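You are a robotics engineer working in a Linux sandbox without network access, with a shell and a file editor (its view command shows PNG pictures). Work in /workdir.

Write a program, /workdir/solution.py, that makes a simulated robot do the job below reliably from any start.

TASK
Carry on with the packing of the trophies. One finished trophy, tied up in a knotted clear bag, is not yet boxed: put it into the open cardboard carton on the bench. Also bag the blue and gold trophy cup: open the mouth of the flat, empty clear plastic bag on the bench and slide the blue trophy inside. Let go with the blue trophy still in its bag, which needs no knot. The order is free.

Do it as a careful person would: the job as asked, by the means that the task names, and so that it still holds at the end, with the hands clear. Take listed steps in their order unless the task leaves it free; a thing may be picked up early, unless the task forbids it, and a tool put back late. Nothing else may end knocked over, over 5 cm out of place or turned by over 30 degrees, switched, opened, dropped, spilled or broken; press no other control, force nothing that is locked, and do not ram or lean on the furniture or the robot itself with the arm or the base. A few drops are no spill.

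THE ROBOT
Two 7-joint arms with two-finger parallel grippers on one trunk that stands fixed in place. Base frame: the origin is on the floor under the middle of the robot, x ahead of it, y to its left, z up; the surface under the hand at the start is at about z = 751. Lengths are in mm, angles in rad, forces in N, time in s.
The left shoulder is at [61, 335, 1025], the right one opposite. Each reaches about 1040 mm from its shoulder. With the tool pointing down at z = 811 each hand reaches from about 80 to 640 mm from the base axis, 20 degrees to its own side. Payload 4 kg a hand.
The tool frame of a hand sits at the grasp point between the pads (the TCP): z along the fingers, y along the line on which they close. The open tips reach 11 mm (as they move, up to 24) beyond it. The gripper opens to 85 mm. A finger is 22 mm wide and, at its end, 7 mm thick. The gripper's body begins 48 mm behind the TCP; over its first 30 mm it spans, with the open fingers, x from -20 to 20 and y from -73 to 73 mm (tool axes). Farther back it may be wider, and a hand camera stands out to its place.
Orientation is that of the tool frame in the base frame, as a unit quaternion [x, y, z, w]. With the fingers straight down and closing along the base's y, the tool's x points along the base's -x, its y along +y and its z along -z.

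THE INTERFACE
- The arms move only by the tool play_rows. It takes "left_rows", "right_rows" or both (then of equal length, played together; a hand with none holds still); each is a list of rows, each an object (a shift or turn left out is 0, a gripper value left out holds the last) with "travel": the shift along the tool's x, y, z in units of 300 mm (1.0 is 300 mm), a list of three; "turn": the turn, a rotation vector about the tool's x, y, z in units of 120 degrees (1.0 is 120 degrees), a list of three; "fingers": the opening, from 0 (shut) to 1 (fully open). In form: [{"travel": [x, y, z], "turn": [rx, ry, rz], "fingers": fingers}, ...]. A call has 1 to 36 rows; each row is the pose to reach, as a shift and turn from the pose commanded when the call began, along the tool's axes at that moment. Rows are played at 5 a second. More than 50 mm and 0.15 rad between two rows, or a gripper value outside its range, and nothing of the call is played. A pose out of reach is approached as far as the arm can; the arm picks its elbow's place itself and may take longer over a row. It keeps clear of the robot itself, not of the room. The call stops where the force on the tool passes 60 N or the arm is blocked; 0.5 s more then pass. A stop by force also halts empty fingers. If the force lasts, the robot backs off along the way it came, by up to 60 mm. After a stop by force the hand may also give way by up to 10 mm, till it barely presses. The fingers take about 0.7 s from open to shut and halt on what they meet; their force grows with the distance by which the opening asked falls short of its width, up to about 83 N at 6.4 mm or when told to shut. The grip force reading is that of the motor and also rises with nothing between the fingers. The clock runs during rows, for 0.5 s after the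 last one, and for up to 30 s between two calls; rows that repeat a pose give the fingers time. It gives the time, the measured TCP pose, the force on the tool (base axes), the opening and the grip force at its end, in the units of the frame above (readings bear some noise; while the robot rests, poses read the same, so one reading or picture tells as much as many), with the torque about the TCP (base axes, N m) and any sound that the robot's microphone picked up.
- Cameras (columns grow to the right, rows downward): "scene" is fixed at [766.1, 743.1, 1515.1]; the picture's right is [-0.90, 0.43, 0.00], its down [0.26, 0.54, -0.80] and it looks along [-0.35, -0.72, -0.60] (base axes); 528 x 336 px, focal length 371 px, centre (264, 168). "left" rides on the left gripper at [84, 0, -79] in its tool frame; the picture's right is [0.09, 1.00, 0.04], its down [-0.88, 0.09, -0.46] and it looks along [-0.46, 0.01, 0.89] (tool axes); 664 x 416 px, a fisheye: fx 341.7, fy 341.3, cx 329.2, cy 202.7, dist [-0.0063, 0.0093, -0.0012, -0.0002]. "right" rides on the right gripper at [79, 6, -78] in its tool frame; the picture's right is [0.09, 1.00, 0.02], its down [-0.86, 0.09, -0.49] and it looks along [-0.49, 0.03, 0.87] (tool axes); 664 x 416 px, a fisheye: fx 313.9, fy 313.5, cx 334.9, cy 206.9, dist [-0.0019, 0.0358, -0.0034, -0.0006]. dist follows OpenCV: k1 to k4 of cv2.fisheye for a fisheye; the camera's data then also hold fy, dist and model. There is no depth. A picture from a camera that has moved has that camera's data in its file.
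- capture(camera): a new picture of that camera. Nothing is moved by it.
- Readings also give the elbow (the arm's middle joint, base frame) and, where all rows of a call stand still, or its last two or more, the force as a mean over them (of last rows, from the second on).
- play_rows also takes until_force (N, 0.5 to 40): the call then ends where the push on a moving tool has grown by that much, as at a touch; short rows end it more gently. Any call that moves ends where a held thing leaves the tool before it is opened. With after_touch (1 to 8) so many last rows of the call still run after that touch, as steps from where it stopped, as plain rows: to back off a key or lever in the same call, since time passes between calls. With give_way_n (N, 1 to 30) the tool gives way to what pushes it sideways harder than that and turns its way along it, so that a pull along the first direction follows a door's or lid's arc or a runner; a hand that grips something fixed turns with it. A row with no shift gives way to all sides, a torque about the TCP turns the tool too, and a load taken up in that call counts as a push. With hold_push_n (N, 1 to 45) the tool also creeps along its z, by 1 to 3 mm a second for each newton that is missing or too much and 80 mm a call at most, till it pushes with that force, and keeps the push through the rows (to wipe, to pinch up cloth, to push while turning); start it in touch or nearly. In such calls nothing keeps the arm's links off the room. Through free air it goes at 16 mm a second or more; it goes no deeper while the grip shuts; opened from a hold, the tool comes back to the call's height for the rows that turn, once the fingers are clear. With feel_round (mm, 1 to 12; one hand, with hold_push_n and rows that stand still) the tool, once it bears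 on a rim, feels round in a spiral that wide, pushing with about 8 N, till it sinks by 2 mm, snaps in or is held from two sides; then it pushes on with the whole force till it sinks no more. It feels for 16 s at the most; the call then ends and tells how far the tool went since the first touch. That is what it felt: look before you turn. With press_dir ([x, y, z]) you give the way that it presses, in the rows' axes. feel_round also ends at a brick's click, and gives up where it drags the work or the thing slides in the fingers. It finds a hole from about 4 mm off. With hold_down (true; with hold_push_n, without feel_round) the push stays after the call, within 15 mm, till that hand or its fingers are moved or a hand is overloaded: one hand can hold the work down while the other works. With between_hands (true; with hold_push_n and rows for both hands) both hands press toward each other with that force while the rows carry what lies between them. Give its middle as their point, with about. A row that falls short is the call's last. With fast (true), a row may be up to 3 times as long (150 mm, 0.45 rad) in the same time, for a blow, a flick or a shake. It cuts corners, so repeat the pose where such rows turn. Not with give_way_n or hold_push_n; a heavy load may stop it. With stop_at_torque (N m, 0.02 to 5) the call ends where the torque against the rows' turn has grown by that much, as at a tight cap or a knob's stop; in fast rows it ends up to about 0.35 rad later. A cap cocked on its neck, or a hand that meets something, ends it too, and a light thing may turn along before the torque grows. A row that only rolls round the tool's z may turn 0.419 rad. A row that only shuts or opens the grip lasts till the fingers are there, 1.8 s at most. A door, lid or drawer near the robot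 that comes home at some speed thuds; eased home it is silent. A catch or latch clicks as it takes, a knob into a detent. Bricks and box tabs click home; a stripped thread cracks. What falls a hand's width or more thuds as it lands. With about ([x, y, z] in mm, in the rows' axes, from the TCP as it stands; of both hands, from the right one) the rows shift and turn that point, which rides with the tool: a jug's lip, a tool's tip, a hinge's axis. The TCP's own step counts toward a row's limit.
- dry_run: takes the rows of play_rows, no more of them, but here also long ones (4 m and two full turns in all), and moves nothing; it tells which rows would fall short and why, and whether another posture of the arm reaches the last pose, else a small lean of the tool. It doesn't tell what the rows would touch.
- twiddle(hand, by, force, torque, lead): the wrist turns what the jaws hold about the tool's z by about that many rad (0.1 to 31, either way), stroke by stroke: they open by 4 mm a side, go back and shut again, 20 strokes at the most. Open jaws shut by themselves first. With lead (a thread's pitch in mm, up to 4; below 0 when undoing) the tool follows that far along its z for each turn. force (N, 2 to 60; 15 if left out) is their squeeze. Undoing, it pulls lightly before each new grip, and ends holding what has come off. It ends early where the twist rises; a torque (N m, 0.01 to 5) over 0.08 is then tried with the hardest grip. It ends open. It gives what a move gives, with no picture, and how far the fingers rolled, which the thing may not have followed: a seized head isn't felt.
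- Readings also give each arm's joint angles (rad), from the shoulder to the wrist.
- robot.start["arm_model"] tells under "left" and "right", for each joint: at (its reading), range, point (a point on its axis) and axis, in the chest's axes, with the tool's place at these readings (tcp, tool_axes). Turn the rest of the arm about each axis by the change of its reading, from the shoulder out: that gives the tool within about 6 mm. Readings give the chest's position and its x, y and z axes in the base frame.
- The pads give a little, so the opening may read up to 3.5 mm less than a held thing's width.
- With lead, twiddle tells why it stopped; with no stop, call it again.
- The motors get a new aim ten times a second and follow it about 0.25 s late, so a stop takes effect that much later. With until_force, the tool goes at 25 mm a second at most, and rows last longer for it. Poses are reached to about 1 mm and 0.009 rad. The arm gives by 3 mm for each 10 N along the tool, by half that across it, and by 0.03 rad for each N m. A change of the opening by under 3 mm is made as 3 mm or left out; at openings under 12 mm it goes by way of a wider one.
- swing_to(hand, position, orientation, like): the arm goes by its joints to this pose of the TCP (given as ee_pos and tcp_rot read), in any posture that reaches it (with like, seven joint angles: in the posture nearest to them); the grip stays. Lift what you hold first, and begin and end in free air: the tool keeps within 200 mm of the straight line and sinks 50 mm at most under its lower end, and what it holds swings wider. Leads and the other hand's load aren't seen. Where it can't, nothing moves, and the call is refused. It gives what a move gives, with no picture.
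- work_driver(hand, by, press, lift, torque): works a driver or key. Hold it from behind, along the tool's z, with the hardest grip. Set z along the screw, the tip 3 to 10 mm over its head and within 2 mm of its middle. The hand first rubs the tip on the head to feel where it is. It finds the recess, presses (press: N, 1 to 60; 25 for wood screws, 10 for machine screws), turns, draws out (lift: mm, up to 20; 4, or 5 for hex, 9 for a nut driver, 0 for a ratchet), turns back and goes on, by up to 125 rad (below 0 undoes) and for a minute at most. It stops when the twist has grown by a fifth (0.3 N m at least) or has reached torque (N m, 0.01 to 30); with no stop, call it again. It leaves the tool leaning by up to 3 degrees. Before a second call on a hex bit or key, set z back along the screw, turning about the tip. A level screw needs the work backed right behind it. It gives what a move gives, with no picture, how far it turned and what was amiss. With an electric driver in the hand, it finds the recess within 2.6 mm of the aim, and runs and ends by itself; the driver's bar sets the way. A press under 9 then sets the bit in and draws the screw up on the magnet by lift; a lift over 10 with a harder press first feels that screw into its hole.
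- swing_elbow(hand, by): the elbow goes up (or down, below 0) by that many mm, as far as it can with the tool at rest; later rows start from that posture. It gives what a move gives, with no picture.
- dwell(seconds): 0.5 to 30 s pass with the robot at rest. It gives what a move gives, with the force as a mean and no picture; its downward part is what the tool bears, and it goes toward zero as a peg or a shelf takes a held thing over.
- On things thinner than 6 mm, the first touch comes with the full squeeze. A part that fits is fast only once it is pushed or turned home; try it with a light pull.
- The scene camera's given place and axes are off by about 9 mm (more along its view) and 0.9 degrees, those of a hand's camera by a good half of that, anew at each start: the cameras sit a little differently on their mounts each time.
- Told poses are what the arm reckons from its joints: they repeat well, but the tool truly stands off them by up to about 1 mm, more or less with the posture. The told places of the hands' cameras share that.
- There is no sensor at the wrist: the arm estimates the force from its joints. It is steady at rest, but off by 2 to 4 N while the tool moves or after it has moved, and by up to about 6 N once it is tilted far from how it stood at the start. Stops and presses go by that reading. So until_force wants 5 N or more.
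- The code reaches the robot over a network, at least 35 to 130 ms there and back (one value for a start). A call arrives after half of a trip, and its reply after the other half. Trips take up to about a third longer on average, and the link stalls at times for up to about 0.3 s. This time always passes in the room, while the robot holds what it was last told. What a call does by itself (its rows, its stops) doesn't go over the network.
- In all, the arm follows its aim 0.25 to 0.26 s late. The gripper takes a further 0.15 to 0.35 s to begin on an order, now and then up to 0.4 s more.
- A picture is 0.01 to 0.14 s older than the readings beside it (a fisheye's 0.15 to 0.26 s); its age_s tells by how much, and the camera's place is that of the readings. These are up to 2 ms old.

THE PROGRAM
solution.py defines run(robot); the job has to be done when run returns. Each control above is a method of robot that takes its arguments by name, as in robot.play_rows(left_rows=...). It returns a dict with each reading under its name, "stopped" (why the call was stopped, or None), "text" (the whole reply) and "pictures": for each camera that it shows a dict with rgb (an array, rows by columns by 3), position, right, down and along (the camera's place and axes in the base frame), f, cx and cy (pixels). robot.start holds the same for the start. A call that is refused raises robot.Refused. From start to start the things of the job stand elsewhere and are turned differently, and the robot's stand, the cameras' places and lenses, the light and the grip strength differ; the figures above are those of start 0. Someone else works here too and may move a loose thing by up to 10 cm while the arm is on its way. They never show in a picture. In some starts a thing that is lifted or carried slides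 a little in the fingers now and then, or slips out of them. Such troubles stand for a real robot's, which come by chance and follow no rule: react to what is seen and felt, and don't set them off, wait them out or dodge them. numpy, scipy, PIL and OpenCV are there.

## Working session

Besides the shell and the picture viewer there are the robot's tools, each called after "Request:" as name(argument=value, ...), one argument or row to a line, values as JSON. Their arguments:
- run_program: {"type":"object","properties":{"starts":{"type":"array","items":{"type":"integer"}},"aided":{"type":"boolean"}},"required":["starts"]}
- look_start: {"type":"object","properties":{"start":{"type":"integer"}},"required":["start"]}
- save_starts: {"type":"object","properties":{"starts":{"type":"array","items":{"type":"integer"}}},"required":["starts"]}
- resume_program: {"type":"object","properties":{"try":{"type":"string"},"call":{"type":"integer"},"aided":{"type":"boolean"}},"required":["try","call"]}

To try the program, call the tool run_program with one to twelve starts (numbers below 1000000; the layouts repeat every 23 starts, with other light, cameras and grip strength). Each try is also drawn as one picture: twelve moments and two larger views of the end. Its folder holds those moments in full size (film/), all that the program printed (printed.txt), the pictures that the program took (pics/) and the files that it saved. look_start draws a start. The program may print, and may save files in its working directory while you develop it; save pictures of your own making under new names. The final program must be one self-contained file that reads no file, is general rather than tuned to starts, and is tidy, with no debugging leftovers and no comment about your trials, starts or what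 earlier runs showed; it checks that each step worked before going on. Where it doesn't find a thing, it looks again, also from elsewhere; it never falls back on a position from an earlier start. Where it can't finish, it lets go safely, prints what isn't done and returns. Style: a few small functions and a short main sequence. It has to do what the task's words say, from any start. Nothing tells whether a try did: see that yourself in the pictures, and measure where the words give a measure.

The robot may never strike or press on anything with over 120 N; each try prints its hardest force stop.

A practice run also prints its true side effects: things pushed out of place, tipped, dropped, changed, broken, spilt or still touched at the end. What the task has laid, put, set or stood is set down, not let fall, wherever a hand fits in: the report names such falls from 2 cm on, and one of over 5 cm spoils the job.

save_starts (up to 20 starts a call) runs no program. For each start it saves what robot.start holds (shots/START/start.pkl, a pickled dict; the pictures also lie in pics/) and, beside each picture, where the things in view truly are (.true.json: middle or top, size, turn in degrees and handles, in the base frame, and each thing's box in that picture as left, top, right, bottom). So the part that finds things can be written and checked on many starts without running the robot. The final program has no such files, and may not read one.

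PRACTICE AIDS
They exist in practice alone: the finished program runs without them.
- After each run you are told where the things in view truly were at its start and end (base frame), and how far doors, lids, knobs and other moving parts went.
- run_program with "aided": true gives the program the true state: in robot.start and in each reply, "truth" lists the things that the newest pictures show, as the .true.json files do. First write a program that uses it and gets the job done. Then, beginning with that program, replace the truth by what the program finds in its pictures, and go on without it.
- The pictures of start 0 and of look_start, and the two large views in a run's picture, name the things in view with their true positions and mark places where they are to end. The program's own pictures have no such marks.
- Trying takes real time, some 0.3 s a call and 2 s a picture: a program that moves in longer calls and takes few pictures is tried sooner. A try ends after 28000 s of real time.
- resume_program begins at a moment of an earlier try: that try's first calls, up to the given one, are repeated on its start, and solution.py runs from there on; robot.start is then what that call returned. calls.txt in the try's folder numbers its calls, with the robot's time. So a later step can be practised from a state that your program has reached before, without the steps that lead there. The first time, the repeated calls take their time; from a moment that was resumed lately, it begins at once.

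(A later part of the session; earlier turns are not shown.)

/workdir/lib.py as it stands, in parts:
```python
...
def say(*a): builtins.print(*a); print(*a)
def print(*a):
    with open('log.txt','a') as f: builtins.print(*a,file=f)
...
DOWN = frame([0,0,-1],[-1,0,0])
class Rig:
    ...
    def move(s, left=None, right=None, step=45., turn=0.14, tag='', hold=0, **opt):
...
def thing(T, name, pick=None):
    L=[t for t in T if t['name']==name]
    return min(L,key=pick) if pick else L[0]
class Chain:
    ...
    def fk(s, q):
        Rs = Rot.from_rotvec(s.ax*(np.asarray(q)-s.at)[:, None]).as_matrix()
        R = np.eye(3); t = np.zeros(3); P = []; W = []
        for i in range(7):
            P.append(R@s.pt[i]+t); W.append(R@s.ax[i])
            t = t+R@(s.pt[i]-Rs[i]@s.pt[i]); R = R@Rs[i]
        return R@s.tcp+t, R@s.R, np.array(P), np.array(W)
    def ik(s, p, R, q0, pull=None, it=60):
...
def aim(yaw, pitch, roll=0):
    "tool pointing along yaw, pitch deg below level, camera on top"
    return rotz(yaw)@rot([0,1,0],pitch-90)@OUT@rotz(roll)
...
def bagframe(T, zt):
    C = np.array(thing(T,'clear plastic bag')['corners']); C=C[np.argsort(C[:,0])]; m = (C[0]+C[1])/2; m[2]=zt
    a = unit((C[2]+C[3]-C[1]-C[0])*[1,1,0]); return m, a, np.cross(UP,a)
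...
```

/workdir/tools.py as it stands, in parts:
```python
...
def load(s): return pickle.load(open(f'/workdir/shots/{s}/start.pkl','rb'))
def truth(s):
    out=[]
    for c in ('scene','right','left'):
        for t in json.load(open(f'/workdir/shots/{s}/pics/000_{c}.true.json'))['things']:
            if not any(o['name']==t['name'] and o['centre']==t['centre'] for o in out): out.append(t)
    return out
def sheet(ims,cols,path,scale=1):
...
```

```bash
cd /workdir && cat > cmp.py <<'EOF'
from tools import *
for s in range(20):
    for q in (s,s+23):
        S=load(q); T=truth(q)
        g=lambda n:[t for t in T if t['name']==n]
        car=g('packing carton')[0]
        print(q,car['centre'],car['yaw'],car['size'][0],[(t['centre'],t['size'][2]) for t in g('knotted trophy pack')+g('trophy cup')[:1]],g('clear plastic bag')[0]['centre'],[t['now'] for t in T if 'flap' in t['name']],np.round(S['right_ee_pos']),S['right_joint angles'][0],np.round(S['pictures']['scene']['position']))
EOF
python cmp.py | cut -c1-260 | head -24
```

```text
0 [704.0, -302.0, 822.0] -83.0 293.0 [([357.0, 290.0, 775.0], 247.0), ([397.0, -217.0, 783.0], 227.0)] [660.0, 24.0, 753.0] [140.3, 125.1] [ 393. -239. 1188.] 2.278 [ 766.  743. 1515.]
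23 [704.0, -302.0, 822.0] -83.0 293.0 [([364.0, 293.0, 775.0], 247.0), ([398.0, -217.0, 783.0], 227.0)] [660.0, 24.0, 753.0] [140.3, 125.1, 104.0] [ 401. -226. 1122.] -0.696 [ 864.  460. 1744.]
1 [770.0, -505.0, 945.0] -13.0 332.0 [([377.0, 366.0, 891.0], 281.0), ([406.0, -204.0, 901.0], 258.0)] [725.0, 93.0, 867.0] [125.0] [ 346. -148. 1217.] 0.539 [ 923. -755. 1933.]
24 [770.0, -505.0, 945.0] -13.0 332.0 [([386.0, 374.0, 891.0], 281.0), ([406.0, -204.0, 901.0], 258.0)] [725.0, 93.0, 867.0] [125.1] [ 342. -158. 1216.] 0.487 [ 678.  672. 1919.]
2 [749.0, -303.0, 936.0] -8.0 329.0 [([375.0, 353.0, 882.0], 278.0), ([407.0, -204.0, 892.0], 255.0)] [714.0, 97.0, 858.0] [125.0] [ 330. -179. 1239.] 0.529 [ 651.  610. 1914.]
25 [749.0, -303.0, 936.0] -8.0 329.0 [([374.0, 357.0, 882.0], 278.0), ([407.0, -204.0, 892.0], 255.0)] [714.0, 97.0, 858.0] [125.1, 96.0] [ 337. -166. 1207.] 0.527 [ 507.  773. 1773.]
3 [713.0, -434.0, 928.0] 91.0 326.0 [([400.0, 344.0, 875.0], 276.0), ([379.0, -221.0, 884.0], 253.0)] [712.0, 46.0, 851.0] [96.0, 104.0] [ 382. -255. 1198.] 2.129 [ 564.  829. 1631.]
26 [713.0, -434.0, 928.0] 91.0 326.0 [([405.0, 348.0, 875.0], 276.0), ([382.0, -222.0, 884.0], 253.0)] [712.0, 46.0, 851.0] [96.0, 104.0] [ 330. -180. 1197.] 0.536 [ 870. -697. 1833.]
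4 [931.0, -489.0, 911.0] -113.0 320.0 [([548.0, 422.0, 859.0], 270.0), ([509.0, -110.0, 869.0], 248.0)] [839.0, 147.0, 836.0] [] [ 333. -174. 1180.] 0.48 [ 650. -908. 1817.]
27 [931.0, -489.0, 911.0] -113.0 320.0 [([561.0, 432.0, 859.0], 270.0), ([509.0, -110.0, 869.0], 248.0)] [839.0, 147.0, 836.0] [] [ 345. -149. 1179.] 0.553 [ 677.  852. 1739.]
5 [691.0, -401.0, 903.0] -5.0 322.0 [([404.0, 285.0, 851.0], 272.0), ([357.0, -273.0, 860.0], 250.0)] [693.0, -21.0, 827.0] [125.1, 96.0] [ 306. -219. 1222.] 1.26 [-306. -766. 1881.]
28 [691.0, -401.0, 903.0] -5.0 322.0 [([397.0, 268.0, 851.0], 272.0), ([355.0, -271.0, 860.0], 250.0)] [693.0, -21.0, 827.0] [125.1, 96.0] [ 404. -219. 1172.] -0.405 [ 612.  776. 1597.]
6 [859.0, -574.0, 907.0] -41.0 325.0 [([380.0, 363.0, 855.0], 275.0), ([399.0, -183.0, 864.0], 252.0)] [714.0, 103.0, 831.0] [125.1] [ 392. -241. 1177.] 2.265 [  845. -1106.  1756.]
29 [859.0, -574.0, 907.0] -41.0 325.0 [([393.0, 397.0, 855.0], 275.0), ([400.0, -184.0, 864.0], 252.0)] [714.0, 103.0, 831.0] [] [ 319. -200. 1225.] 1.862 [ 821. -954. 1905.]
7 [579.0, -646.0, 934.0] -88.0 332.0 [([314.0, 293.0, 880.0], 281.0), ([320.0, -281.0, 890.0], 258.0)] [650.0, 2.0, 856.0] [125.1, 140.3] [ 359. -288. 1205.] 1.963 [-140. -521. 2025.]
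30 [579.0, -646.0, 934.0] -88.0 332.0 [([313.0, 289.0, 880.0], 281.0), ([321.0, -282.0, 890.0], 258.0)] [650.0, 2.0, 856.0] [125.1, 140.3] [ 372. -270. 1205.] 1.888 [  746. -1036.  1782.]
8 [744.0, -274.0, 927.0] -174.0 331.0 [([363.0, 352.0, 874.0], 279.0), ([421.0, -230.0, 884.0], 256.0)] [724.0, 78.0, 850.0] [104.0, 140.0] [ 351. -134. 1198.] 0.557 [ 771.  705. 1764.]
31 [744.0, -274.0, 927.0] -174.0 331.0 [([377.0, 340.0, 874.0], 279.0), ([420.0, -230.0, 884.0], 256.0)] [724.0, 78.0, 850.0] [104.0, 140.0] [ 335. -170. 1198.] 0.524 [ 558.  791. 1712.]
9 [686.0, -466.0, 820.0] 133.0 290.0 [([355.0, 315.0, 773.0], 245.0), ([406.0, -194.0, 781.0], 225.0)] [653.0, 60.0, 751.0] [104.0, 96.0] [ 396. -234. 1175.] -0.314 [ 752. 1101. 1678.]
32 [686.0, -466.0, 820.0] 133.0 290.0 [([384.0, 313.0, 773.0], 245.0), ([405.0, -194.0, 781.0], 225.0)] [653.0, 60.0, 751.0] [104.0, 96.0] [ 417. -193. 1126.] -0.375 [ 873.  473. 1801.]
10 [850.0, -436.0, 946.0] 43.0 332.0 [([384.0, 400.0, 892.0], 280.0), ([428.0, -174.0, 902.0], 257.0)] [732.0, 134.0, 868.0] [96.0] [ 350. -138. 1242.] 0.456 [ 435. 1188. 1907.]
33 [850.0, -436.0, 946.0] 43.0 332.0 [([391.0, 399.0, 892.0], 280.0), ([427.0, -174.0, 902.0], 257.0)] [732.0, 134.0, 868.0] [96.0] [ 333. -175. 1217.] 0.501 [ 817.  971. 2170.]
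11 [738.0, -484.0, 896.0] 83.0 321.0 [([355.0, 354.0, 844.0], 271.0), ([369.0, -187.0, 853.0], 248.0)] [669.0, 106.0, 821.0] [96.0] [ 343. -155. 1200.] 0.541 [-166. -802. 2138.]
34 [738.0, -484.0, 896.0] 83.0 321.0 [([339.0, 346.0, 844.0], 271.0), ([370.0, -187.0, 853.0], 248.0)] [669.0, 106.0, 821.0] [96.0] [ 333. -175. 1229.] 0.511 [ 680.  545. 1957.]
```

```bash
cd /workdir && python -c "
from tools import *
ims=[]
for s in (23,27,30,41):
    S=load(s); ims+=[S['pictures'][c]['rgb'] for c in ('left','right','scene')]
sheet(ims,3,'v/s.png')
print({k:v for k,v in S['pictures']['left'].items() if k!='rgb'}); print(S.keys())
"
```

```text
{'position': array([ 372.1,   53.5, 1253. ]), 'right': array([0.0365, 0.9975, 0.061 ]), 'down': array([ 0.8716, -0.0617,  0.4862]), 'along': array([ 0.4888,  0.0354, -0.8717]), 'f': 303.0, 'cx': 349.3, 'cy': 214.3, 'fy': 302.6, 'dist': array([ 0.0097,  0.0209, -0.0017,  0.0003]), 'model': 'fisheye', 'age_s': 0.177}
dict_keys(['stopped', 'text', 'time', 'left_ee_pos', 'left_tcp_rot', 'left_ft_force', 'left_wrist_torque', 'left_opening', 'left_finger_force', 'left_joint angles', 'left_elbow', 'right_ee_pos', 'right_tcp_rot', 'right_ft_force', 'right_wrist_torque', 'right_opening', 'right_finger_force', 'right_joint angles', 'right_elbow', 'chest position', 'chest axes', 'pictures', 'arm_model'])
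```

View /workdir/v/s.png

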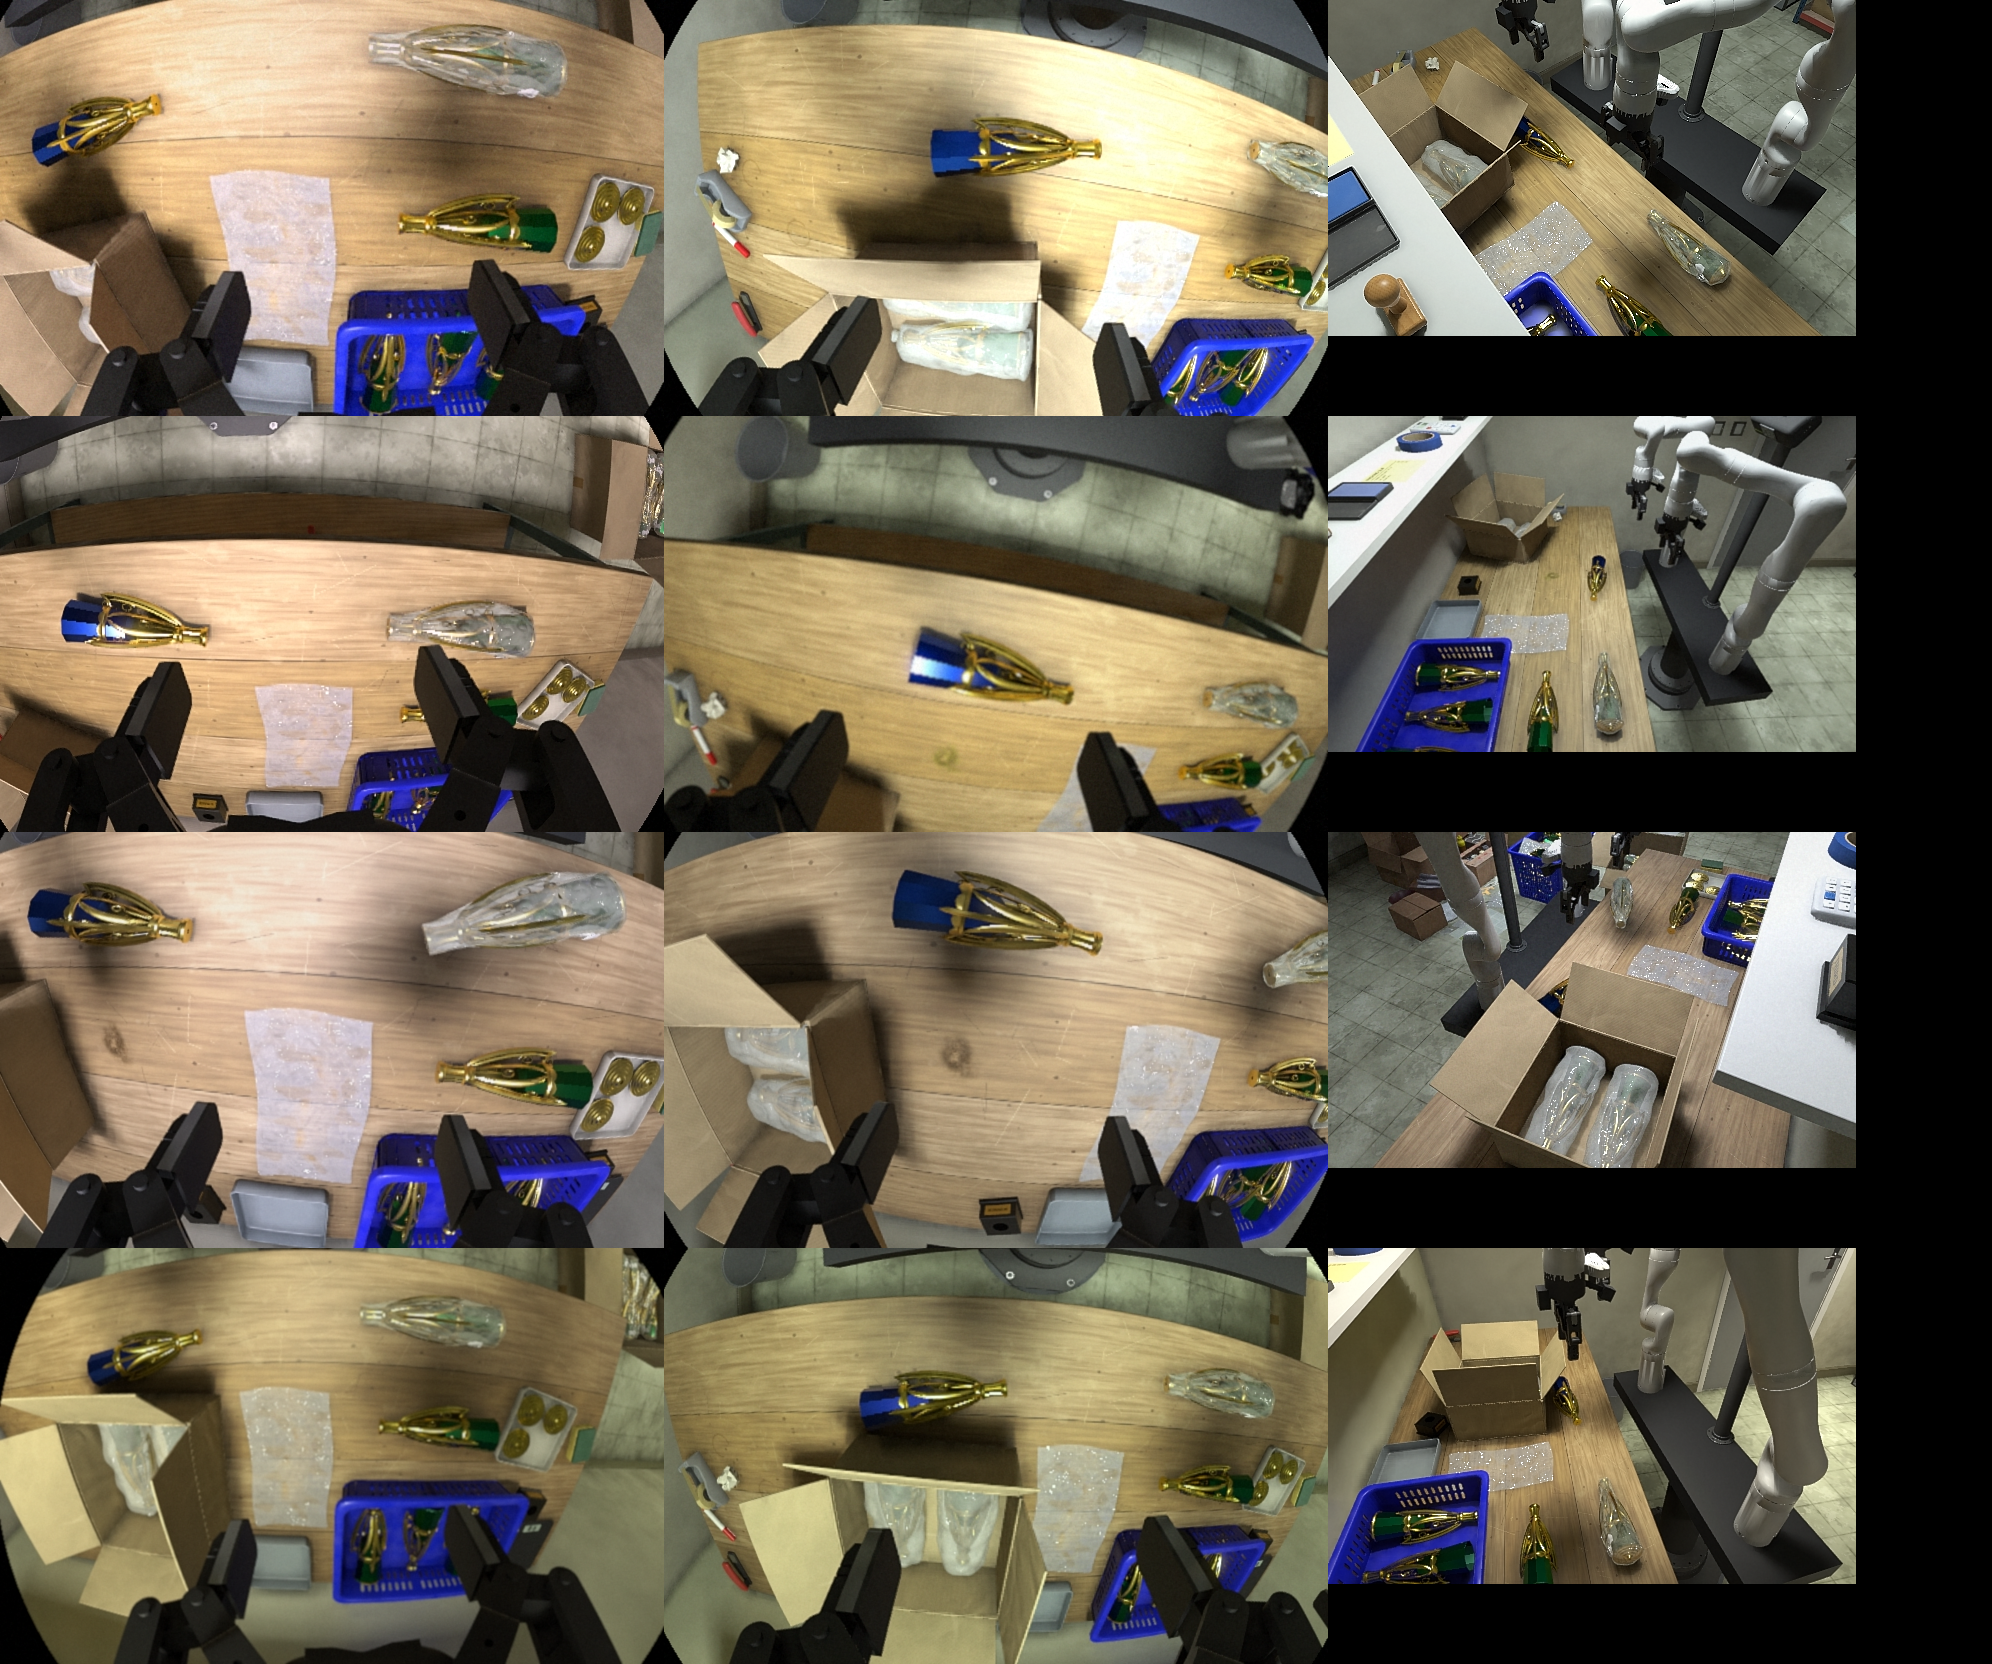

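```bash
cd /workdir && cat > e12.py <<'EOF'
def run(robot):
    g=Rig(robot); T=robot.start['truth']; zt = thing(T,'packing carton')['foot_top_z'][0]; m,a,b=bagframe(T,zt)
    data=[]
    def rec(tag): data.append((tag,g.cmd['right'],g.last['right_joint angles'],g.last['right_elbow'],g.last['time']))
    def go(p,R,n):
        p0,R0=g.cmd['right']; w=Rot.from_matrix(R0.T@R).as_rotvec()
        for u in np.arange(1,n+1)/n:
            g.move(right=(p0+(np.array(p)-p0)*u,R0@Rot.from_rotvec(w*u).as_matrix())); rec('row')
    rec('start')
    g.move(left=([450,400,zt+400],DOWN))
    go([290,-200,zt+400],DOWN,3)
    g.last=robot.swing_elbow(hand='right',by=100); rec('elbow'); say(g.last['text'][-300:])
    go([330,-200,zt+400],aim(90,90),6)
    go([330,0,zt+250],aim(90,70),4)
    go([330,250,zt+200],aim(90,60),4)
    go([330,0,zt+250],aim(90,70),4)
    go([300,-200,zt+200],aim(90,20),6)
    go([280,40,zt+260],aim(10,48),8)
    go([520,40,zt+120],aim(10,20),6)
    go([280,40,zt+260],aim(10,48),6)
    go([400,-200,zt+400],aim(0,60),6)
    r=robot.dry_run(right_rows=[{'travel':[0,0,.5]},{'travel':[1,0,1]},{'travel':[2,0,2]}]); say({k:v for k,v in r.items()})
    pickle.dump((robot.start,data),open('data.pkl','wb'))
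    for d in data: print(d[0],d[1][0],d[2],d[3],d[4])
EOF
cat lib.py e12.py > solution.py
```

```text
(no output)
```

Request:
run_program(
  starts=[20,6],
  aided=true,
)

```text
start 20: the program ran to its end; ended at 57 s after 56 calls; force stops 0; side effects: stock cup lies mostly off the cloth; picture: runs/019_start20/film.png
truly, at the start (base frame, mm): knotted trophy pack middle [315.0, 308.0, 778.0], turned 22.0 degrees; packing carton middle [787.0, -498.0, 826.0], turned -180.0 degrees; trophy cup middle [380.0, -179.0, 787.0], turned 96.0 degrees; clear plastic bag middle [633.0, 113.0, 757.0]; trophy cup middle [506.0, 386.0, 787.0], turned -74.0 degrees; packing carton right flap middle [624.0, -498.0, 968.0], turned to 104.0 degrees (shut 0.0, open 110.0); packing carton near flap middle [786.0, -302.0, 949.0], turned to 140.1 degrees (shut 0.0, open 140.0)
truly, at the end (base frame, mm): knotted trophy pack middle [315.0, 308.0, 778.0], turned 22.0 degrees; packing carton middle [787.0, -498.0, 826.0], turned -180.0 degrees; trophy cup middle [380.0, -179.0, 787.0], turned 96.0 degrees; clear plastic bag middle [633.0, 113.0, 757.0]; trophy cup middle [506.0, 386.0, 787.0], turned -74.0 degrees; packing carton right flap middle [624.0, -498.0, 968.0], turned to 104.0 degrees (shut 0.0, open 110.0); trophy lid middle [509.0, 608.0, 770.0], turned -9.0 degrees; trophy lid middle [430.0, 621.0, 770.0], turned -9.0 degrees; packing carton near flap middle [786.0, -302.0, 949.0], turned to 140.1 degrees (shut 0.0, open 140.0)
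truly, parts that move: packing carton right flap turns from 0 (shut) to 110 (open) degrees: 104 at the start, 104 to 104 on the way, 104 at the end; packing carton near flap turns from 0 (shut) to 140 (open) degrees: 140.1 at the start, 140.1 to 140.1 on the way, 140.1 at the end
2
right_finger_force: 0.0
right_joint angles: [-0.356, -0.143, -0.707, 1.602, -0.093, 1.646, 2.789]
right_elbow: [-2.1, -314.0, 1441.0]
right hand out of reach, approached as far as the arm can: row 1
chest position: [0.0, -0.0, 1024.9]
chest axes: [[1.0, 0.0, 0.0], [0.0, 1.0, 0.0], [0.0, 0.0, 1.0]]
{'stopped': None, 'text': 'right hand would fall short: row 3 (row 3: joint 4 at its end (1 is at the shoulder); short by 341.0 mm and 0.0 rad; no clear posture reaches the last pose from here)', 'right hand would fall short': 'row 3 (row 3: joint 4 at its end (1 is at the shoulder); short by 341.0 mm and 0.0 rad; no clear posture reaches the last pose from here)', 'truth': [{'name': 'knotted trophy pack', 'centre': [315.0, 308.0, 778.0], 'size': [88.0, 89.0, 249.0], 'yaw': 22.0, 'tilt': 85, 'foot_top_z': [708.0, 849.0]}, {'name': 'packing carton', 'centre': [787.0, -498.0, 826.0], 'size': [295.0, 285.0, 143.0], 'yaw': -180.0, 'tilt': 0, 'foot_top_z': [755.0, 898.0]}, {'name': 'trophy cup', 'centre': [380.0, -179.0, 787.0], 'size': [85.0, 89.0, 229.0], 'yaw': 96.0, 'tilt': 85, 'foot_top_z': [734.0, 840.0]}, {'name': 'clear plastic bag', 'centre': [633.0, 113.0, 757.0], 'corners': [[783.0, 207.0, 758.0], [471.0, 172.0, 755.0], [486.0, 11.0, 756.0], [798.0, 46.0, 758.0]], 'top_z': 763.0}, {'name': 'trophy cup', 'centre': [506.0, 386.0, 787.0], 'size': [85.0, 89.0, 229.0], 'yaw': -74.0, 'tilt': 85, 'foot_top_z': [734.0, 840.0]}, {'name': 'packing carton right flap', 'centre': [624.0, -498.0, 968.0], 'handles':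 [[610.0, -499.0, 1028.0]], 'moves': 'turns', 'axis': [0.01, -1.0, 0.0], 'pivot': [642.0, -498.0, 899.0], 'now': 104.0, 'shut_open': [0.0, 110.0]}, {'name': 'trophy lid', 'centre': [509.0, 608.0, 770.0], 'size': [73.0, 71.0, 24.0], 'yaw': -9.0, 'tilt': 0, 'foot_top_z': [759.0, 782.0]}, {'name': 'trophy lid', 'centre': [430.0, 621.0, 770.0], 'size': [73.0, 71.0, 24.0], 'yaw': -9.0, 'tilt': 0, 'foot_top_z': [759.0, 782.0]}, {'name': 'packing carton near flap', 'centre': [786.0, -302.0, 949.0], 'handles': [[786.0, -255.0, 989.0]], 'moves': 'turns', 'axis': [-1.0, -0.01, 0.0], 'pivot': [786.0, -357.0, 904.0], 'now': 140.1, 'shut_open': [0.0, 140.0]}], 'pictures': {}}

start 6: the program ran to its end; ended at 54 s after 56 calls; force stops 0; side effects: stock cup lies mostly off the cloth; picture: runs/019_start6/film.png
truly, at the start (base frame, mm): knotted trophy pack middle [380.0, 363.0, 855.0], turned 16.0 degrees; packing carton middle [859.0, -574.0, 907.0], turned -41.0 degrees; trophy cup middle [399.0, -183.0, 864.0], turned 70.0 degrees; clear plastic bag middle [714.0, 103.0, 831.0]; packing carton left flap middle [703.0, -441.0, 1052.0], turned to 125.1 degrees (shut 0.0, open 125.0)
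truly, at the end (base frame, mm): knotted trophy pack middle [380.0, 363.0, 855.0], turned 16.0 degrees; packing carton middle [859.0, -574.0, 907.0], turned -41.0 degrees; trophy cup middle [399.0, -183.0, 864.0], turned 70.0 degrees; clear plastic bag middle [714.0, 103.0, 831.0]; trophy cup middle [610.0, 418.0, 864.0], turned -81.0 degrees; packing carton left flap middle [703.0, -441.0, 1052.0], turned to 125.1 degrees (shut 0.0, open 125.0)
truly, parts that move: packing carton left flap turns from 0 (shut) to 125 (open) degrees: 125.1 at the start, 125.1 to 125.1 on the way, 125.1 at the end
 85.1
right_finger_force: 0.0
right_joint angles: [1.681, -0.201, 0.888, 1.372, 0.166, 1.894, 2.393]
right_elbow: [76.1, -407.0, 1438.1]
right hand out of reach, approached as far as the arm can: row 1
chest position: [0.1, 0.0, 1024.7]
chest axes: [[1.0, 0.0, 0.0], [0.0, 1.0, 0.0], [0.0, 0.0, 1.0]]
{'stopped': None, 'text': 'right hand would fall short: row 3 (row 3: joint 4 at its end (1 is at the shoulder); short by 384.0 mm and 0.0 rad; no clear posture reaches the last pose from here)', 'right hand would fall short': 'row 3 (row 3: joint 4 at its end (1 is at the shoulder); short by 384.0 mm and 0.0 rad; no clear posture reaches the last pose from here)', 'truth': [{'name': 'knotted trophy pack', 'centre': [380.0, 363.0, 855.0], 'size': [96.0, 98.0, 275.0], 'yaw': 16.0, 'tilt': 85, 'foot_top_z': [777.0, 933.0]}, {'name': 'packing carton', 'centre': [859.0, -574.0, 907.0], 'size': [325.0, 314.0, 157.0], 'yaw': -41.0, 'tilt': 0, 'foot_top_z': [829.0, 986.0]}, {'name': 'trophy cup', 'centre': [399.0, -183.0, 864.0], 'size': [93.0, 98.0, 252.0], 'yaw': 70.0, 'tilt': 85, 'foot_top_z': [806.0, 923.0]}, {'name': 'clear plastic bag', 'centre': [714.0, 103.0, 831.0], 'corners':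 [[890.0, 187.0, 833.0], [544.0, 189.0, 832.0], [539.0, 10.0, 830.0], [885.0, 9.0, 832.0]], 'top_z': 838.0}, {'name': 'trophy cup', 'centre': [610.0, 418.0, 864.0], 'size': [93.0, 98.0, 252.0], 'yaw': -81.0, 'tilt': 85, 'foot_top_z': [806.0, 923.0]}, {'name': 'packing carton left flap', 'centre': [703.0, -441.0, 1052.0], 'handles': [[674.0, -415.0, 1107.0]], 'moves': 'turns', 'axis': [-0.65, -0.76, 0.0], 'pivot': [737.0, -470.0, 988.0], 'now': 125.1, 'shut_open': [0.0, 125.0]}], 'pictures': {}}
```

```bash
cd /workdir && cat > ikfit.py <<'EOF'
import pickle, numpy as np, builtins
from lib import Chain, Rot
np.set_printoptions(precision=2,suppress=True,linewidth=200)
for r in ('019_start20','019_start6'):
    S,data=pickle.load(open(f'runs/{r}/data.pkl','rb')); c=Chain(S,'right')
    for d0,d1 in zip(data,data[1:]):
        q0=np.array(d0[2]); q1=np.array(d1[2]); p0,R0,_,_=c.fk(q0); p1,R1,P,W=c.fk(q1); w=Rot.from_matrix(R0.T@R1).as_rotvec(); q=q0
        for u in np.linspace(0,1,11)[1:]: q,e=c.ik(p0+(p1-p0)*u,R0@Rot.from_rotvec(w*u).as_matrix(),q)
        sh=P[1]; wr=p1-R1[:,2]*310; el=np.array(d1[3]); n=(wr-sh)/np.linalg.norm(wr-sh); up=np.array([0,0,1])-n*n[2]; up/=np.linalg.norm(up)
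        sw=np.degrees(np.arctan2((el-sh)@np.cross(n,up),(el-sh)@up))
        builtins.print(d1[0],d1[1][0].round(),q1,'dev',q1-q,'swivel',round(sw),np.round(d1[3]))
EOF
python ikfit.py
```

```text
row [ 375. -196. 1148.] [-0.29  0.11 -0.78  1.45  0.08  1.61  2.66] dev [ 0. -0.  0.  0. -0. -0.  0.] swivel 7 [  98. -349. 1443.]
row [ 332. -198. 1151.] [-0.34 -0.02 -0.76  1.53 -0.01  1.62  2.72] dev [ 0. -0.  0.  0. -0.  0.  0.] swivel -2 [  47. -333. 1445.]
row [ 290. -200. 1155.] [-0.36 -0.15 -0.7   1.61 -0.09  1.64  2.79] dev [ 0.  0.  0.  0.  0. -0. -0.] swivel -11 [  -4. -313. 1440.]
elbow [ 290. -200. 1155.] [-0.36 -0.14 -0.71  1.6  -0.09  1.65  2.79] dev [ 0.  0.  0.  0.  0. -0. -0.] swivel -11 [  -2. -314. 1441.]
row [ 297. -200. 1155.] [-0.38 -0.12 -0.74  1.59 -0.08  1.64  2.52] dev [ 0.01  0.    0.01  0.    0.   -0.   -0.  ] swivel -10 [   6. -316. 1442.]
row [ 303. -200. 1155.] [-0.4  -0.1  -0.77  1.58 -0.07  1.64  2.25] dev [ 0.01  0.    0.01  0.    0.   -0.   -0.  ] swivel -8 [  13. -318. 1443.]
row [ 310. -200. 1155.] [-0.42 -0.08 -0.79  1.56 -0.06  1.64  1.99] dev [ 0.01  0.    0.01  0.    0.   -0.   -0.  ] swivel -7 [  21. -320. 1444.]
row [ 317. -200. 1155.] [-0.43 -0.06 -0.81  1.55 -0.04  1.64  1.7 ] dev [ 0.01  0.    0.01  0.    0.   -0.   -0.  ] swivel -5 [  30. -324. 1445.]
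row [ 323. -200. 1155.] [-0.43 -0.04 -0.83  1.53 -0.03  1.64  1.43] dev [ 0.01  0.    0.01  0.    0.    0.   -0.  ] swivel -3 [  39. -328. 1445.]
row [ 330. -200. 1155.] [-0.43 -0.02 -0.84  1.52 -0.01  1.63  1.16] dev [ 0.01  0.    0.    0.    0.    0.   -0.  ] swivel -2 [  46. -332. 1445.]
row [ 330. -150. 1118.] [-0.36  0.03 -0.89  1.62 -0.05  1.47  1.04] dev [ 0.01 -0.    0.01  0.   -0.    0.    0.  ] swivel 1 [  63. -339. 1446.]
row [ 330. -100. 1080.] [-0.36  0.11 -1.03  1.71 -0.04  1.28  0.92] dev [-0.07  0.01 -0.09 -0.    0.02 -0.   -0.02] swivel 7 [  95. -352. 1444.]
row [ 330.  -50. 1042.] [-0.24  0.2  -1.03  1.78 -0.01  1.07  0.8 ] dev [ 0.   -0.    0.01  0.   -0.    0.    0.  ] swivel 13 [ 136. -357. 1438.]
row [ 330.    0. 1005.] [-0.09  0.31 -0.99  1.85  0.04  0.86  0.7 ] dev [ 0. -0.  0.  0. -0. -0.  0.] swivel 19 [ 183. -349. 1427.]
row [330.  62. 992.] [ 0.13  0.41 -0.91  1.79  0.13  0.77  0.55] dev [ 0. -0.  0.  0. -0. -0.  0.] swivel 22 [ 222. -317. 1413.]
row [330. 125. 980.] [ 0.31  0.5  -0.83  1.71  0.2   0.71  0.43] dev [ 0. -0.  0.  0. -0. -0.  0.] swivel 24 [ 250. -277. 1396.]
row [330. 188. 968.] [ 0.47  0.59 -0.75  1.6   0.26  0.67  0.35] dev [ 0. -0.  0.  0. -0. -0.  0.] swivel 25 [ 270. -231. 1376.]
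row [330. 250. 955.] [ 0.61  0.69 -0.69  1.48  0.3   0.63  0.3 ] dev [ 0. -0.  0.  0. -0. -0.  0.] swivel 26 [ 281. -185. 1352.]
row [330. 188. 968.] [ 0.46  0.59 -0.75  1.62  0.25  0.64  0.36] dev [ 0. -0.  0.  0. -0. -0.  0.] swivel 25 [ 268. -234. 1378.]
row [330. 125. 980.] [ 0.32  0.49 -0.82  1.71  0.2   0.7   0.44] dev [ 0. -0.  0.  0. -0. -0.  0.] swivel 23 [ 247. -277. 1398.]
row [330.  62. 992.] [ 0.12  0.41 -0.92  1.79  0.14  0.77  0.54] dev [-0.01  0.01 -0.02 -0.    0.02  0.   -0.02] swivel 22 [ 222. -319. 1413.]
row [ 330.    0. 1005.] [-0.1   0.31 -1.01  1.86  0.04  0.84  0.7 ] dev [ 0. -0.  0.  0. -0. -0.  0.] swivel 19 [ 181. -351. 1427.]
row [325. -33. 997.] [-0.49  0.28 -1.21  2.04 -0.18  0.69  1.02] dev [ 0. -0.  0.  0. -0.  0.  0.] swivel 19 [ 153. -390. 1431.]
row [320. -67. 988.] [-0.83  0.39 -1.42  2.18 -0.29  0.58  1.29] dev [ 0.   -0.    0.    0.   -0.01  0.    0.01] swivel 28 [ 157. -453. 1416.]
row [ 315. -100.  980.] [-1.03  0.6  -1.5   2.29 -0.28  0.5   1.44] dev [-0.  0. -0. -0.  0. -0. -0.] swivel 41 [ 170. -534. 1376.]
row [ 310. -133.  972.] [-1.16  0.82 -1.49  2.37 -0.21  0.47  1.57] dev [-0.  0. -0. -0.  0. -0. -0.] swivel 54 [ 169. -612. 1317.]
row [ 305. -167.  963.] [-1.29  1.03 -1.43  2.39 -0.13  0.52  1.68] dev [-0.  0. -0. -0.  0. -0. -0.] swivel 62 [ 149. -677. 1246.]
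row [ 300. -200.  955.] [-1.41  1.22 -1.35  2.35 -0.06  0.63  1.78] dev [-0.  0. -0. -0.  0. -0. -0.] swivel 68 [ 115. -719. 1175.]
row [ 298. -170.  962.] [-1.4   1.13 -1.44  2.53 -0.18  0.32  1.69] dev [-0.  0. -0.  0.  0. -0. -0.] swivel 68 [ 115. -704. 1210.]
row [ 298. -170.  963.] [-1.4   1.18 -1.48  2.53  0.01  0.31  1.48] dev [-0.    0.05 -0.04 -0.    0.19 -0.01 -0.21] swivel 71 [ 116. -712. 1192.]
row [ 299. -169.  964.] [-1.39  1.23 -1.53  2.53  0.21  0.31  1.26] dev [ 0.    0.05 -0.05 -0.    0.2   0.   -0.22] swivel 75 [ 118. -720. 1172.]
row [ 300. -168.  964.] [-1.39  1.26 -1.57  2.53  0.38  0.32  1.05] dev [ 0.    0.05 -0.04 -0.    0.18  0.01 -0.19] swivel 78 [ 121. -725. 1158.]
row [ 300. -168.  965.] [-1.38  1.28 -1.6   2.53  0.5   0.32  0.91] dev [ 0.    0.03 -0.03  0.    0.12  0.02 -0.14] swivel 81 [ 123. -727. 1151.]
row [ 302. -167.  965.] [-1.38  1.28 -1.6   2.52  0.5   0.33  0.91] dev [-0. -0.  0. -0. -0. -0.  0.] swivel 80 [ 126. -726. 1152.]
row [ 302. -166.  966.] [-1.37  1.28 -1.62  2.53  0.55  0.32  0.84] dev [ 0.    0.01 -0.01  0.    0.05  0.01 -0.06] swivel 81 [ 127. -727. 1149.]
row [ 303. -166.  967.] [-1.37  1.27 -1.62  2.53  0.54  0.31  0.83] dev [-0. -0.  0.  0. -0. -0.  0.] swivel 81 [ 127. -725. 1155.]
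row [ 307. -164.  966.] [-1.36  1.28 -1.61  2.53  0.56  0.31  0.81] dev [ 0.    0.01 -0.01 -0.    0.02  0.   -0.02] swivel 81 [ 133. -724. 1153.]
row [ 309. -163.  966.] [-1.35  1.28 -1.61  2.53  0.59  0.3   0.77] dev [ 0.    0.01 -0.01  0.    0.03  0.01 -0.03] swivel 81 [ 135. -724. 1153.]
row [ 313. -162.  966.] [-1.34  1.28 -1.61  2.53  0.63  0.28  0.73] dev [ 0.    0.01 -0.01  0.    0.03  0.01 -0.04] swivel 81 [ 138. -723. 1153.]
row [ 315. -161.  965.] [-1.33  1.28 -1.61  2.53  0.67  0.27  0.69] dev [ 0.    0.01 -0.01  0.    0.03  0.01 -0.04] swivel 80 [ 142. -723. 1153.]
row [ 318. -159.  964.] [-1.32  1.28 -1.61  2.53  0.73  0.26  0.62] dev [ 0.    0.01 -0.01  0.    0.06  0.01 -0.06] swivel 80 [ 146. -722. 1153.]
row [ 322. -158.  964.] [-1.31  1.28 -1.6   2.52  0.73  0.25  0.62] dev [-0. -0.  0.  0. -0. -0.  0.] swivel 80 [ 151. -721. 1153.]
row [ 322. -157.  964.] [-1.31  1.27 -1.6   2.53  0.75  0.25  0.59] dev [ 0.    0.   -0.    0.    0.02  0.   -0.02] swivel 80 [ 151. -719. 1157.]
row [ 323. -156.  965.] [-1.31  1.26 -1.61  2.52  0.74  0.24  0.59] dev [-0.   -0.    0.   -0.   -0.01 -0.    0.01] swivel 80 [ 152. -718. 1159.]
row [ 324. -155.  966.] [-1.3   1.23 -1.61  2.53  0.73  0.23  0.58] dev [-0. -0.  0.  0. -0. -0.  0.] swivel 78 [ 153. -714. 1171.]
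row [ 325. -154.  966.] [-1.3   1.25 -1.62  2.53  0.79  0.24  0.52] dev [ 0.    0.01 -0.01 -0.    0.06  0.01 -0.06] swivel 80 [ 155. -716. 1164.]
row [ 325. -154.  967.] [-1.3   1.23 -1.61  2.53  0.79  0.22  0.51] dev [-0. -0.  0.  0. -0. -0.  0.] swivel 79 [ 155. -713. 1171.]
row [ 326. -152.  968.] [-1.29  1.23 -1.62  2.53  0.78  0.23  0.5 ] dev [-0. -0.  0. -0. -0. -0.  0.] swivel 79 [ 157. -712. 1173.]
row [ 331. -155.  977.] [-1.31  1.15 -1.66  2.53  0.74  0.21  0.46] dev [-0. -0.  0. -0. -0. -0.  0.] swivel 76 [ 145. -703. 1201.]
row [ 351. -168. 1031.] [-1.59  0.72 -2.03  2.49  0.44  0.21  0.12] dev [-0. -0.  0. -0. -0. -0.  0.] swivel 58 [  39. -602. 1346.]
row [ 363. -176. 1062.] [-1.84  0.55 -2.33  2.38  0.31  0.38 -0.06] dev [-0. -0. -0.  0. -0. -0.  0.] swivel 42 [ -14. -534. 1386.]
row [ 375. -184. 1093.] [-2.09  0.43 -2.61  2.22  0.3   0.59 -0.29] dev [ 0.  0.  0. -0.  0.  0. -0.] swivel 22 [ -41. -471. 1408.]
row [ 388. -192. 1124.] [-2.22  0.33 -2.78  2.03  0.34  0.84 -0.51] dev [ 0.01  0.    0.01 -0.    0.    0.   -0.01] swivel 10 [ -35. -427. 1423.]
row [ 400. -200. 1155.] [-2.14  0.21 -2.77  1.81  0.41  1.12 -0.73] dev [ 0.15  0.    0.11 -0.    0.04  0.01 -0.04] swivel 5 [  -2. -395. 1436.]
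row [ 358. -228. 1194.] [ 2.18 -0.41  1.24  1.4   0.41  1.85  2.3 ] dev [-0. -0. -0. -0.  0.  0. -0.] swivel 42 [ 160. -456. 1414.]
row [ 324. -214. 1212.] [ 2.11 -0.37  1.12  1.39  0.35  1.89  2.24] dev [-0.  0.  0. -0. -0. -0.  0.] swivel 40 [ 143. -451. 1419.]
row [ 290. -200. 1229.] [ 2.05 -0.34  0.99  1.38  0.31  1.94  2.17] dev [-0.01  0.   -0.   -0.   -0.   -0.    0.  ] swivel 37 [ 129. -446. 1424.]
elbow [ 290. -200. 1229.] [ 1.68 -0.2   0.89  1.37  0.17  1.89  2.39] dev [-0.37  0.14 -0.11 -0.   -0.14 -0.05  0.22] swivel 19 [  76. -407. 1438.]
row [ 297. -200. 1229.] [ 1.61 -0.17  0.89  1.36  0.13  1.89  2.2 ] dev [-0.01  0.   -0.01 -0.   -0.   -0.    0.  ] swivel 15 [  70. -394. 1441.]
row [ 303. -200. 1229.] [ 1.54 -0.13  0.88  1.35  0.11  1.88  1.98] dev [-0.01  0.   -0.01 -0.   -0.   -0.    0.  ] swivel 12 [  66. -382. 1442.]
row [ 310. -200. 1229.] [ 1.48 -0.1   0.87  1.33  0.08  1.88  1.77] dev [-0.01  0.   -0.01 -0.   -0.   -0.    0.  ] swivel 9 [  64. -370. 1444.]
row [ 317. -200. 1229.] [ 1.42 -0.08  0.87  1.32  0.06  1.87  1.56] dev [-0.01  0.   -0.01 -0.   -0.   -0.    0.  ] swivel 6 [  63. -359. 1445.]
row [ 323. -200. 1229.] [ 1.37 -0.05  0.86  1.3   0.04  1.87  1.33] dev [-0.01  0.   -0.01 -0.   -0.   -0.    0.  ] swivel 4 [  64. -349. 1445.]
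row [ 330. -200. 1229.] [ 1.33 -0.03  0.86  1.29  0.02  1.87  1.11] dev [-0.01  0.   -0.01 -0.   -0.   -0.    0.  ] swivel 2 [  66. -339. 1446.]
row [ 330. -150. 1192.] [ 1.34 -0.02  0.82  1.41 -0.06  1.71  1.04] dev [-0.02  0.   -0.02 -0.   -0.    0.    0.  ] swivel 1 [  66. -336. 1446.]
row [ 330. -100. 1154.] [ 1.34  0.01  0.79  1.52 -0.15  1.53  1.01] dev [-0.02  0.   -0.02 -0.   -0.   -0.   -0.  ] swivel -1 [  69. -325. 1446.]
row [ 330.  -50. 1116.] [ 1.34  0.05  0.75  1.63 -0.26  1.34  1.03] dev [-0.02 -0.   -0.02 -0.    0.   -0.   -0.  ] swivel -3 [  73. -307. 1445.]
row [ 330.    0. 1079.] [ 1.43  0.12  0.84  1.72 -0.41  1.17  1.1 ] dev [ 0.09  0.01  0.11  0.   -0.02  0.01  0.02] swivel -8 [  75. -276. 1442.]
row [ 330.   62. 1066.] [ 1.41  0.23  0.78  1.66 -0.52  1.11  1.09] dev [-0.02 -0.   -0.02 -0.    0.01 -0.   -0.01] swivel -12 [  83. -232. 1433.]
row [ 330.  125. 1054.] [ 1.42  0.34  0.76  1.59 -0.64  1.07  1.09] dev [ 0.01  0.    0.02  0.   -0.01  0.    0.01] swivel -17 [  88. -188. 1420.]
row [ 330.  188. 1042.] [ 1.4   0.45  0.69  1.5  -0.72  1.03  1.07] dev [-0.01 -0.   -0.02 -0.    0.01 -0.01 -0.01] swivel -19 [  99. -148. 1402.]
row [ 330.  250. 1029.] [ 1.4   0.56  0.68  1.39 -0.81  1.01  1.04] dev [ 0.01  0.    0.02  0.   -0.01  0.01  0.01] swivel -22 [ 105. -107. 1379.]
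row [ 330.  188. 1042.] [ 1.4   0.44  0.69  1.51 -0.73  1.02  1.07] dev [-0.01 -0.   -0.02 -0.    0.01 -0.01 -0.01] swivel -18 [  98. -151. 1404.]
row [ 330.  125. 1054.] [ 1.42  0.34  0.76  1.6  -0.64  1.07  1.1 ] dev [ 0.02  0.    0.02  0.   -0.01  0.01  0.01] swivel -17 [  88. -189. 1420.]
row [ 330.   62. 1066.] [ 1.4   0.23  0.78  1.67 -0.53  1.11  1.1 ] dev [-0.02 -0.   -0.02 -0.    0.01 -0.   -0.01] swivel -12 [  84. -234. 1434.]
row [ 330.    0. 1079.] [ 1.38  0.11  0.79  1.72 -0.41  1.16  1.1 ] dev [-0.02 -0.   -0.02 -0.    0.   -0.   -0.  ] swivel -7 [  77. -280. 1442.]
row [ 325.  -33. 1071.] [ 1.31 -0.01  0.81  1.91 -0.5   1.04  1.28] dev [-0.01  0.   -0.01 -0.   -0.    0.    0.  ] swivel 0 [  67. -331. 1446.]
row [ 320.  -67. 1062.] [ 1.32 -0.1   0.97  2.07 -0.64  0.99  1.55] dev [ 0.07 -0.01  0.06  0.    0.01 -0.01 -0.01] swivel 6 [  59. -366. 1444.]
row [ 315. -100. 1054.] [ 1.28 -0.12  1.17  2.2  -0.8   1.05  1.89] dev [-0.02  0.01 -0.01 -0.   -0.    0.01  0.01] swivel 8 [  56. -374. 1443.]
row [ 310. -133. 1046.] [ 1.63 -0.19  1.74  2.29 -0.84  1.13  2.17] dev [ 0.56 -0.34  0.3   0.    0.14 -0.34 -0.25] swivel 13 [  77. -402. 1439.]
row [ 305. -167. 1037.] [ 1.68 -0.44  1.88  2.34 -0.75  1.05  2.26] dev [-0.01 -0.01 -0.01  0.    0.01 -0.01 -0.01] swivel 27 [  93. -501. 1408.]
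row [ 300. -200. 1029.] [ 1.68 -0.65  2.    2.35 -0.66  1.06  2.35] dev [ 0.    0.    0.01 -0.   -0.    0.    0.01] swivel 36 [ 102. -577. 1363.]
row [ 298. -170. 1036.] [ 1.53 -0.45  1.86  2.49 -0.89  0.99  2.38] dev [ 0.  0.  0. -0. -0.  0.  0.] swivel 29 [  67. -509. 1406.]
row [ 297. -161. 1039.] [ 1.48 -0.35  1.84  2.53 -0.98  1.03  2.42] dev [ 0.01  0.03  0.04  0.   -0.01  0.03  0.02] swivel 23 [  60. -469. 1422.]
row [ 297. -161. 1040.] [ 1.48 -0.35  1.84  2.53 -0.98  1.03  2.42] dev [-0. -0. -0.  0.  0. -0. -0.] swivel 23 [  60. -471. 1422.]
row [ 297. -161. 1040.] [ 1.48 -0.35  1.84  2.53 -0.98  1.03  2.42] dev [0. 0. 0. 0. 0. 0. 0.] swivel 23 [  60. -471. 1422.]
row [ 297. -161. 1040.] [ 1.48 -0.35  1.84  2.53 -0.98  1.03  2.42] dev [-0. -0. -0.  0.  0. -0. -0.] swivel 23 [  60. -470. 1422.]
row [ 297. -161. 1040.] [ 1.48 -0.35  1.84  2.53 -0.98  1.03  2.42] dev [0. 0. 0. 0. 0. 0. 0.] swivel 23 [  60. -471. 1422.]
row [ 297. -161. 1040.] [ 1.48 -0.35  1.84  2.53 -0.98  1.03  2.42] dev [0. 0. 0. 0. 0. 0. 0.] swivel 23 [  60. -471. 1422.]
row [ 297. -161. 1040.] [ 1.48 -0.35  1.84  2.53 -0.98  1.03  2.42] dev [0. 0. 0. 0. 0. 0. 0.] swivel 23 [  60. -471. 1422.]
row [ 298. -161. 1040.] [ 1.55 -0.27  1.98  2.53 -1.    1.12  2.48] dev [ 0.07  0.08  0.14 -0.   -0.01  0.1   0.06] swivel 17 [  72. -439. 1431.]
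row [ 299. -159. 1040.] [ 1.67 -0.21  2.17  2.53 -1.01  1.2   2.53] dev [ 0.12  0.06  0.19  0.   -0.    0.08  0.05] swivel 11 [  84. -409. 1438.]
row [ 301. -158. 1038.] [ 1.89 -0.16  2.45  2.53 -1.02  1.27  2.58] dev [0.2  0.04 0.25 0.   0.01 0.07 0.04] swivel 6 [  96. -384. 1441.]
row [ 303. -156. 1038.] [ 2.14 -0.14  2.73  2.53 -1.03  1.32  2.6 ] dev [0.21 0.02 0.24 0.   0.01 0.04 0.02] swivel 3 [ 104. -367. 1442.]
row [ 305. -155. 1037.] [ 2.37 -0.13  2.99  2.53 -1.04  1.34  2.62] dev [0.2  0.   0.22 0.   0.   0.03 0.02] swivel 0 [ 111. -355. 1442.]
row [ 307. -154. 1037.] [ 2.38 -0.13  2.98  2.53 -1.05  1.34  2.62] dev [-0. -0. -0.  0. -0. -0. -0.] swivel 0 [ 113. -356. 1442.]
row [ 306. -154. 1038.] [ 2.37 -0.13  2.98  2.54 -1.05  1.34  2.62] dev [-0.02 -0.   -0.02  0.01 -0.   -0.   -0.  ] swivel 0 [ 110. -353. 1442.]
row [ 306. -154. 1038.] [ 2.37 -0.13  2.98  2.54 -1.05  1.34  2.62] dev [-0.03 -0.   -0.04  0.01 -0.   -0.01 -0.  ] swivel 0 [ 110. -353. 1442.]
row [ 306. -154. 1038.] [ 2.37 -0.13  2.98  2.54 -1.05  1.34  2.62] dev [0. 0. 0. 0. 0. 0. 0.] swivel 0 [ 110. -353. 1442.]
row [ 306. -154. 1038.] [ 2.37 -0.13  2.98  2.54 -1.05  1.34  2.62] dev [0. 0. 0. 0. 0. 0. 0.] swivel 0 [ 110. -353. 1442.]
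row [ 306. -154. 1038.] [ 2.37 -0.13  2.98  2.54 -1.05  1.34  2.62] dev [0. 0. 0. 0. 0. 0. 0.] swivel 0 [ 110. -353. 1442.]
row [ 306. -154. 1038.] [ 2.37 -0.13  2.98  2.54 -1.05  1.34  2.62] dev [0. 0. 0. 0. 0. 0. 0.] swivel 0 [ 110. -353. 1442.]
row [ 322. -161. 1070.] [ 2.33  0.16  2.97  2.48 -1.07  1.37  2.22] dev [-0.03  0.   -0.02  0.   -0.    0.01  0.  ] swivel -6 [  26. -268. 1440.]
row [ 338. -169. 1101.] [ 2.12  0.42  2.83  2.38 -1.06  1.47  1.84] dev [-0.2   0.03 -0.11  0.   -0.01  0.1   0.05] swivel -22 [ -15. -172. 1408.]
row [ 353. -177. 1133.] [ 1.99  0.61  2.77  2.23 -1.04  1.55  1.48] dev [-0.07  0.02 -0.02  0.   -0.01  0.05  0.03] swivel -46 [ -23. -101. 1368.]
row [ 369. -184. 1165.] [ 1.84  0.74  2.71  2.04 -1.01  1.65  1.18] dev [-0.07  0.03 -0.    0.   -0.02  0.06  0.03] swivel -73 [  -0.  -50. 1334.]
row [ 384. -192. 1197.] [ 1.74  0.8   2.65  1.83 -0.95  1.71  0.89] dev [ 0. -0. -0.  0.  0. -0. -0.] swivel -90 [  25.  -29. 1317.]
row [ 400. -200. 1229.] [ 1.69  0.77  2.54  1.59 -0.82  1.74  0.57] dev [ 0.08 -0.04 -0.04  0.    0.06 -0.07 -0.06] swivel -92 [  42.  -35. 1325.]
```

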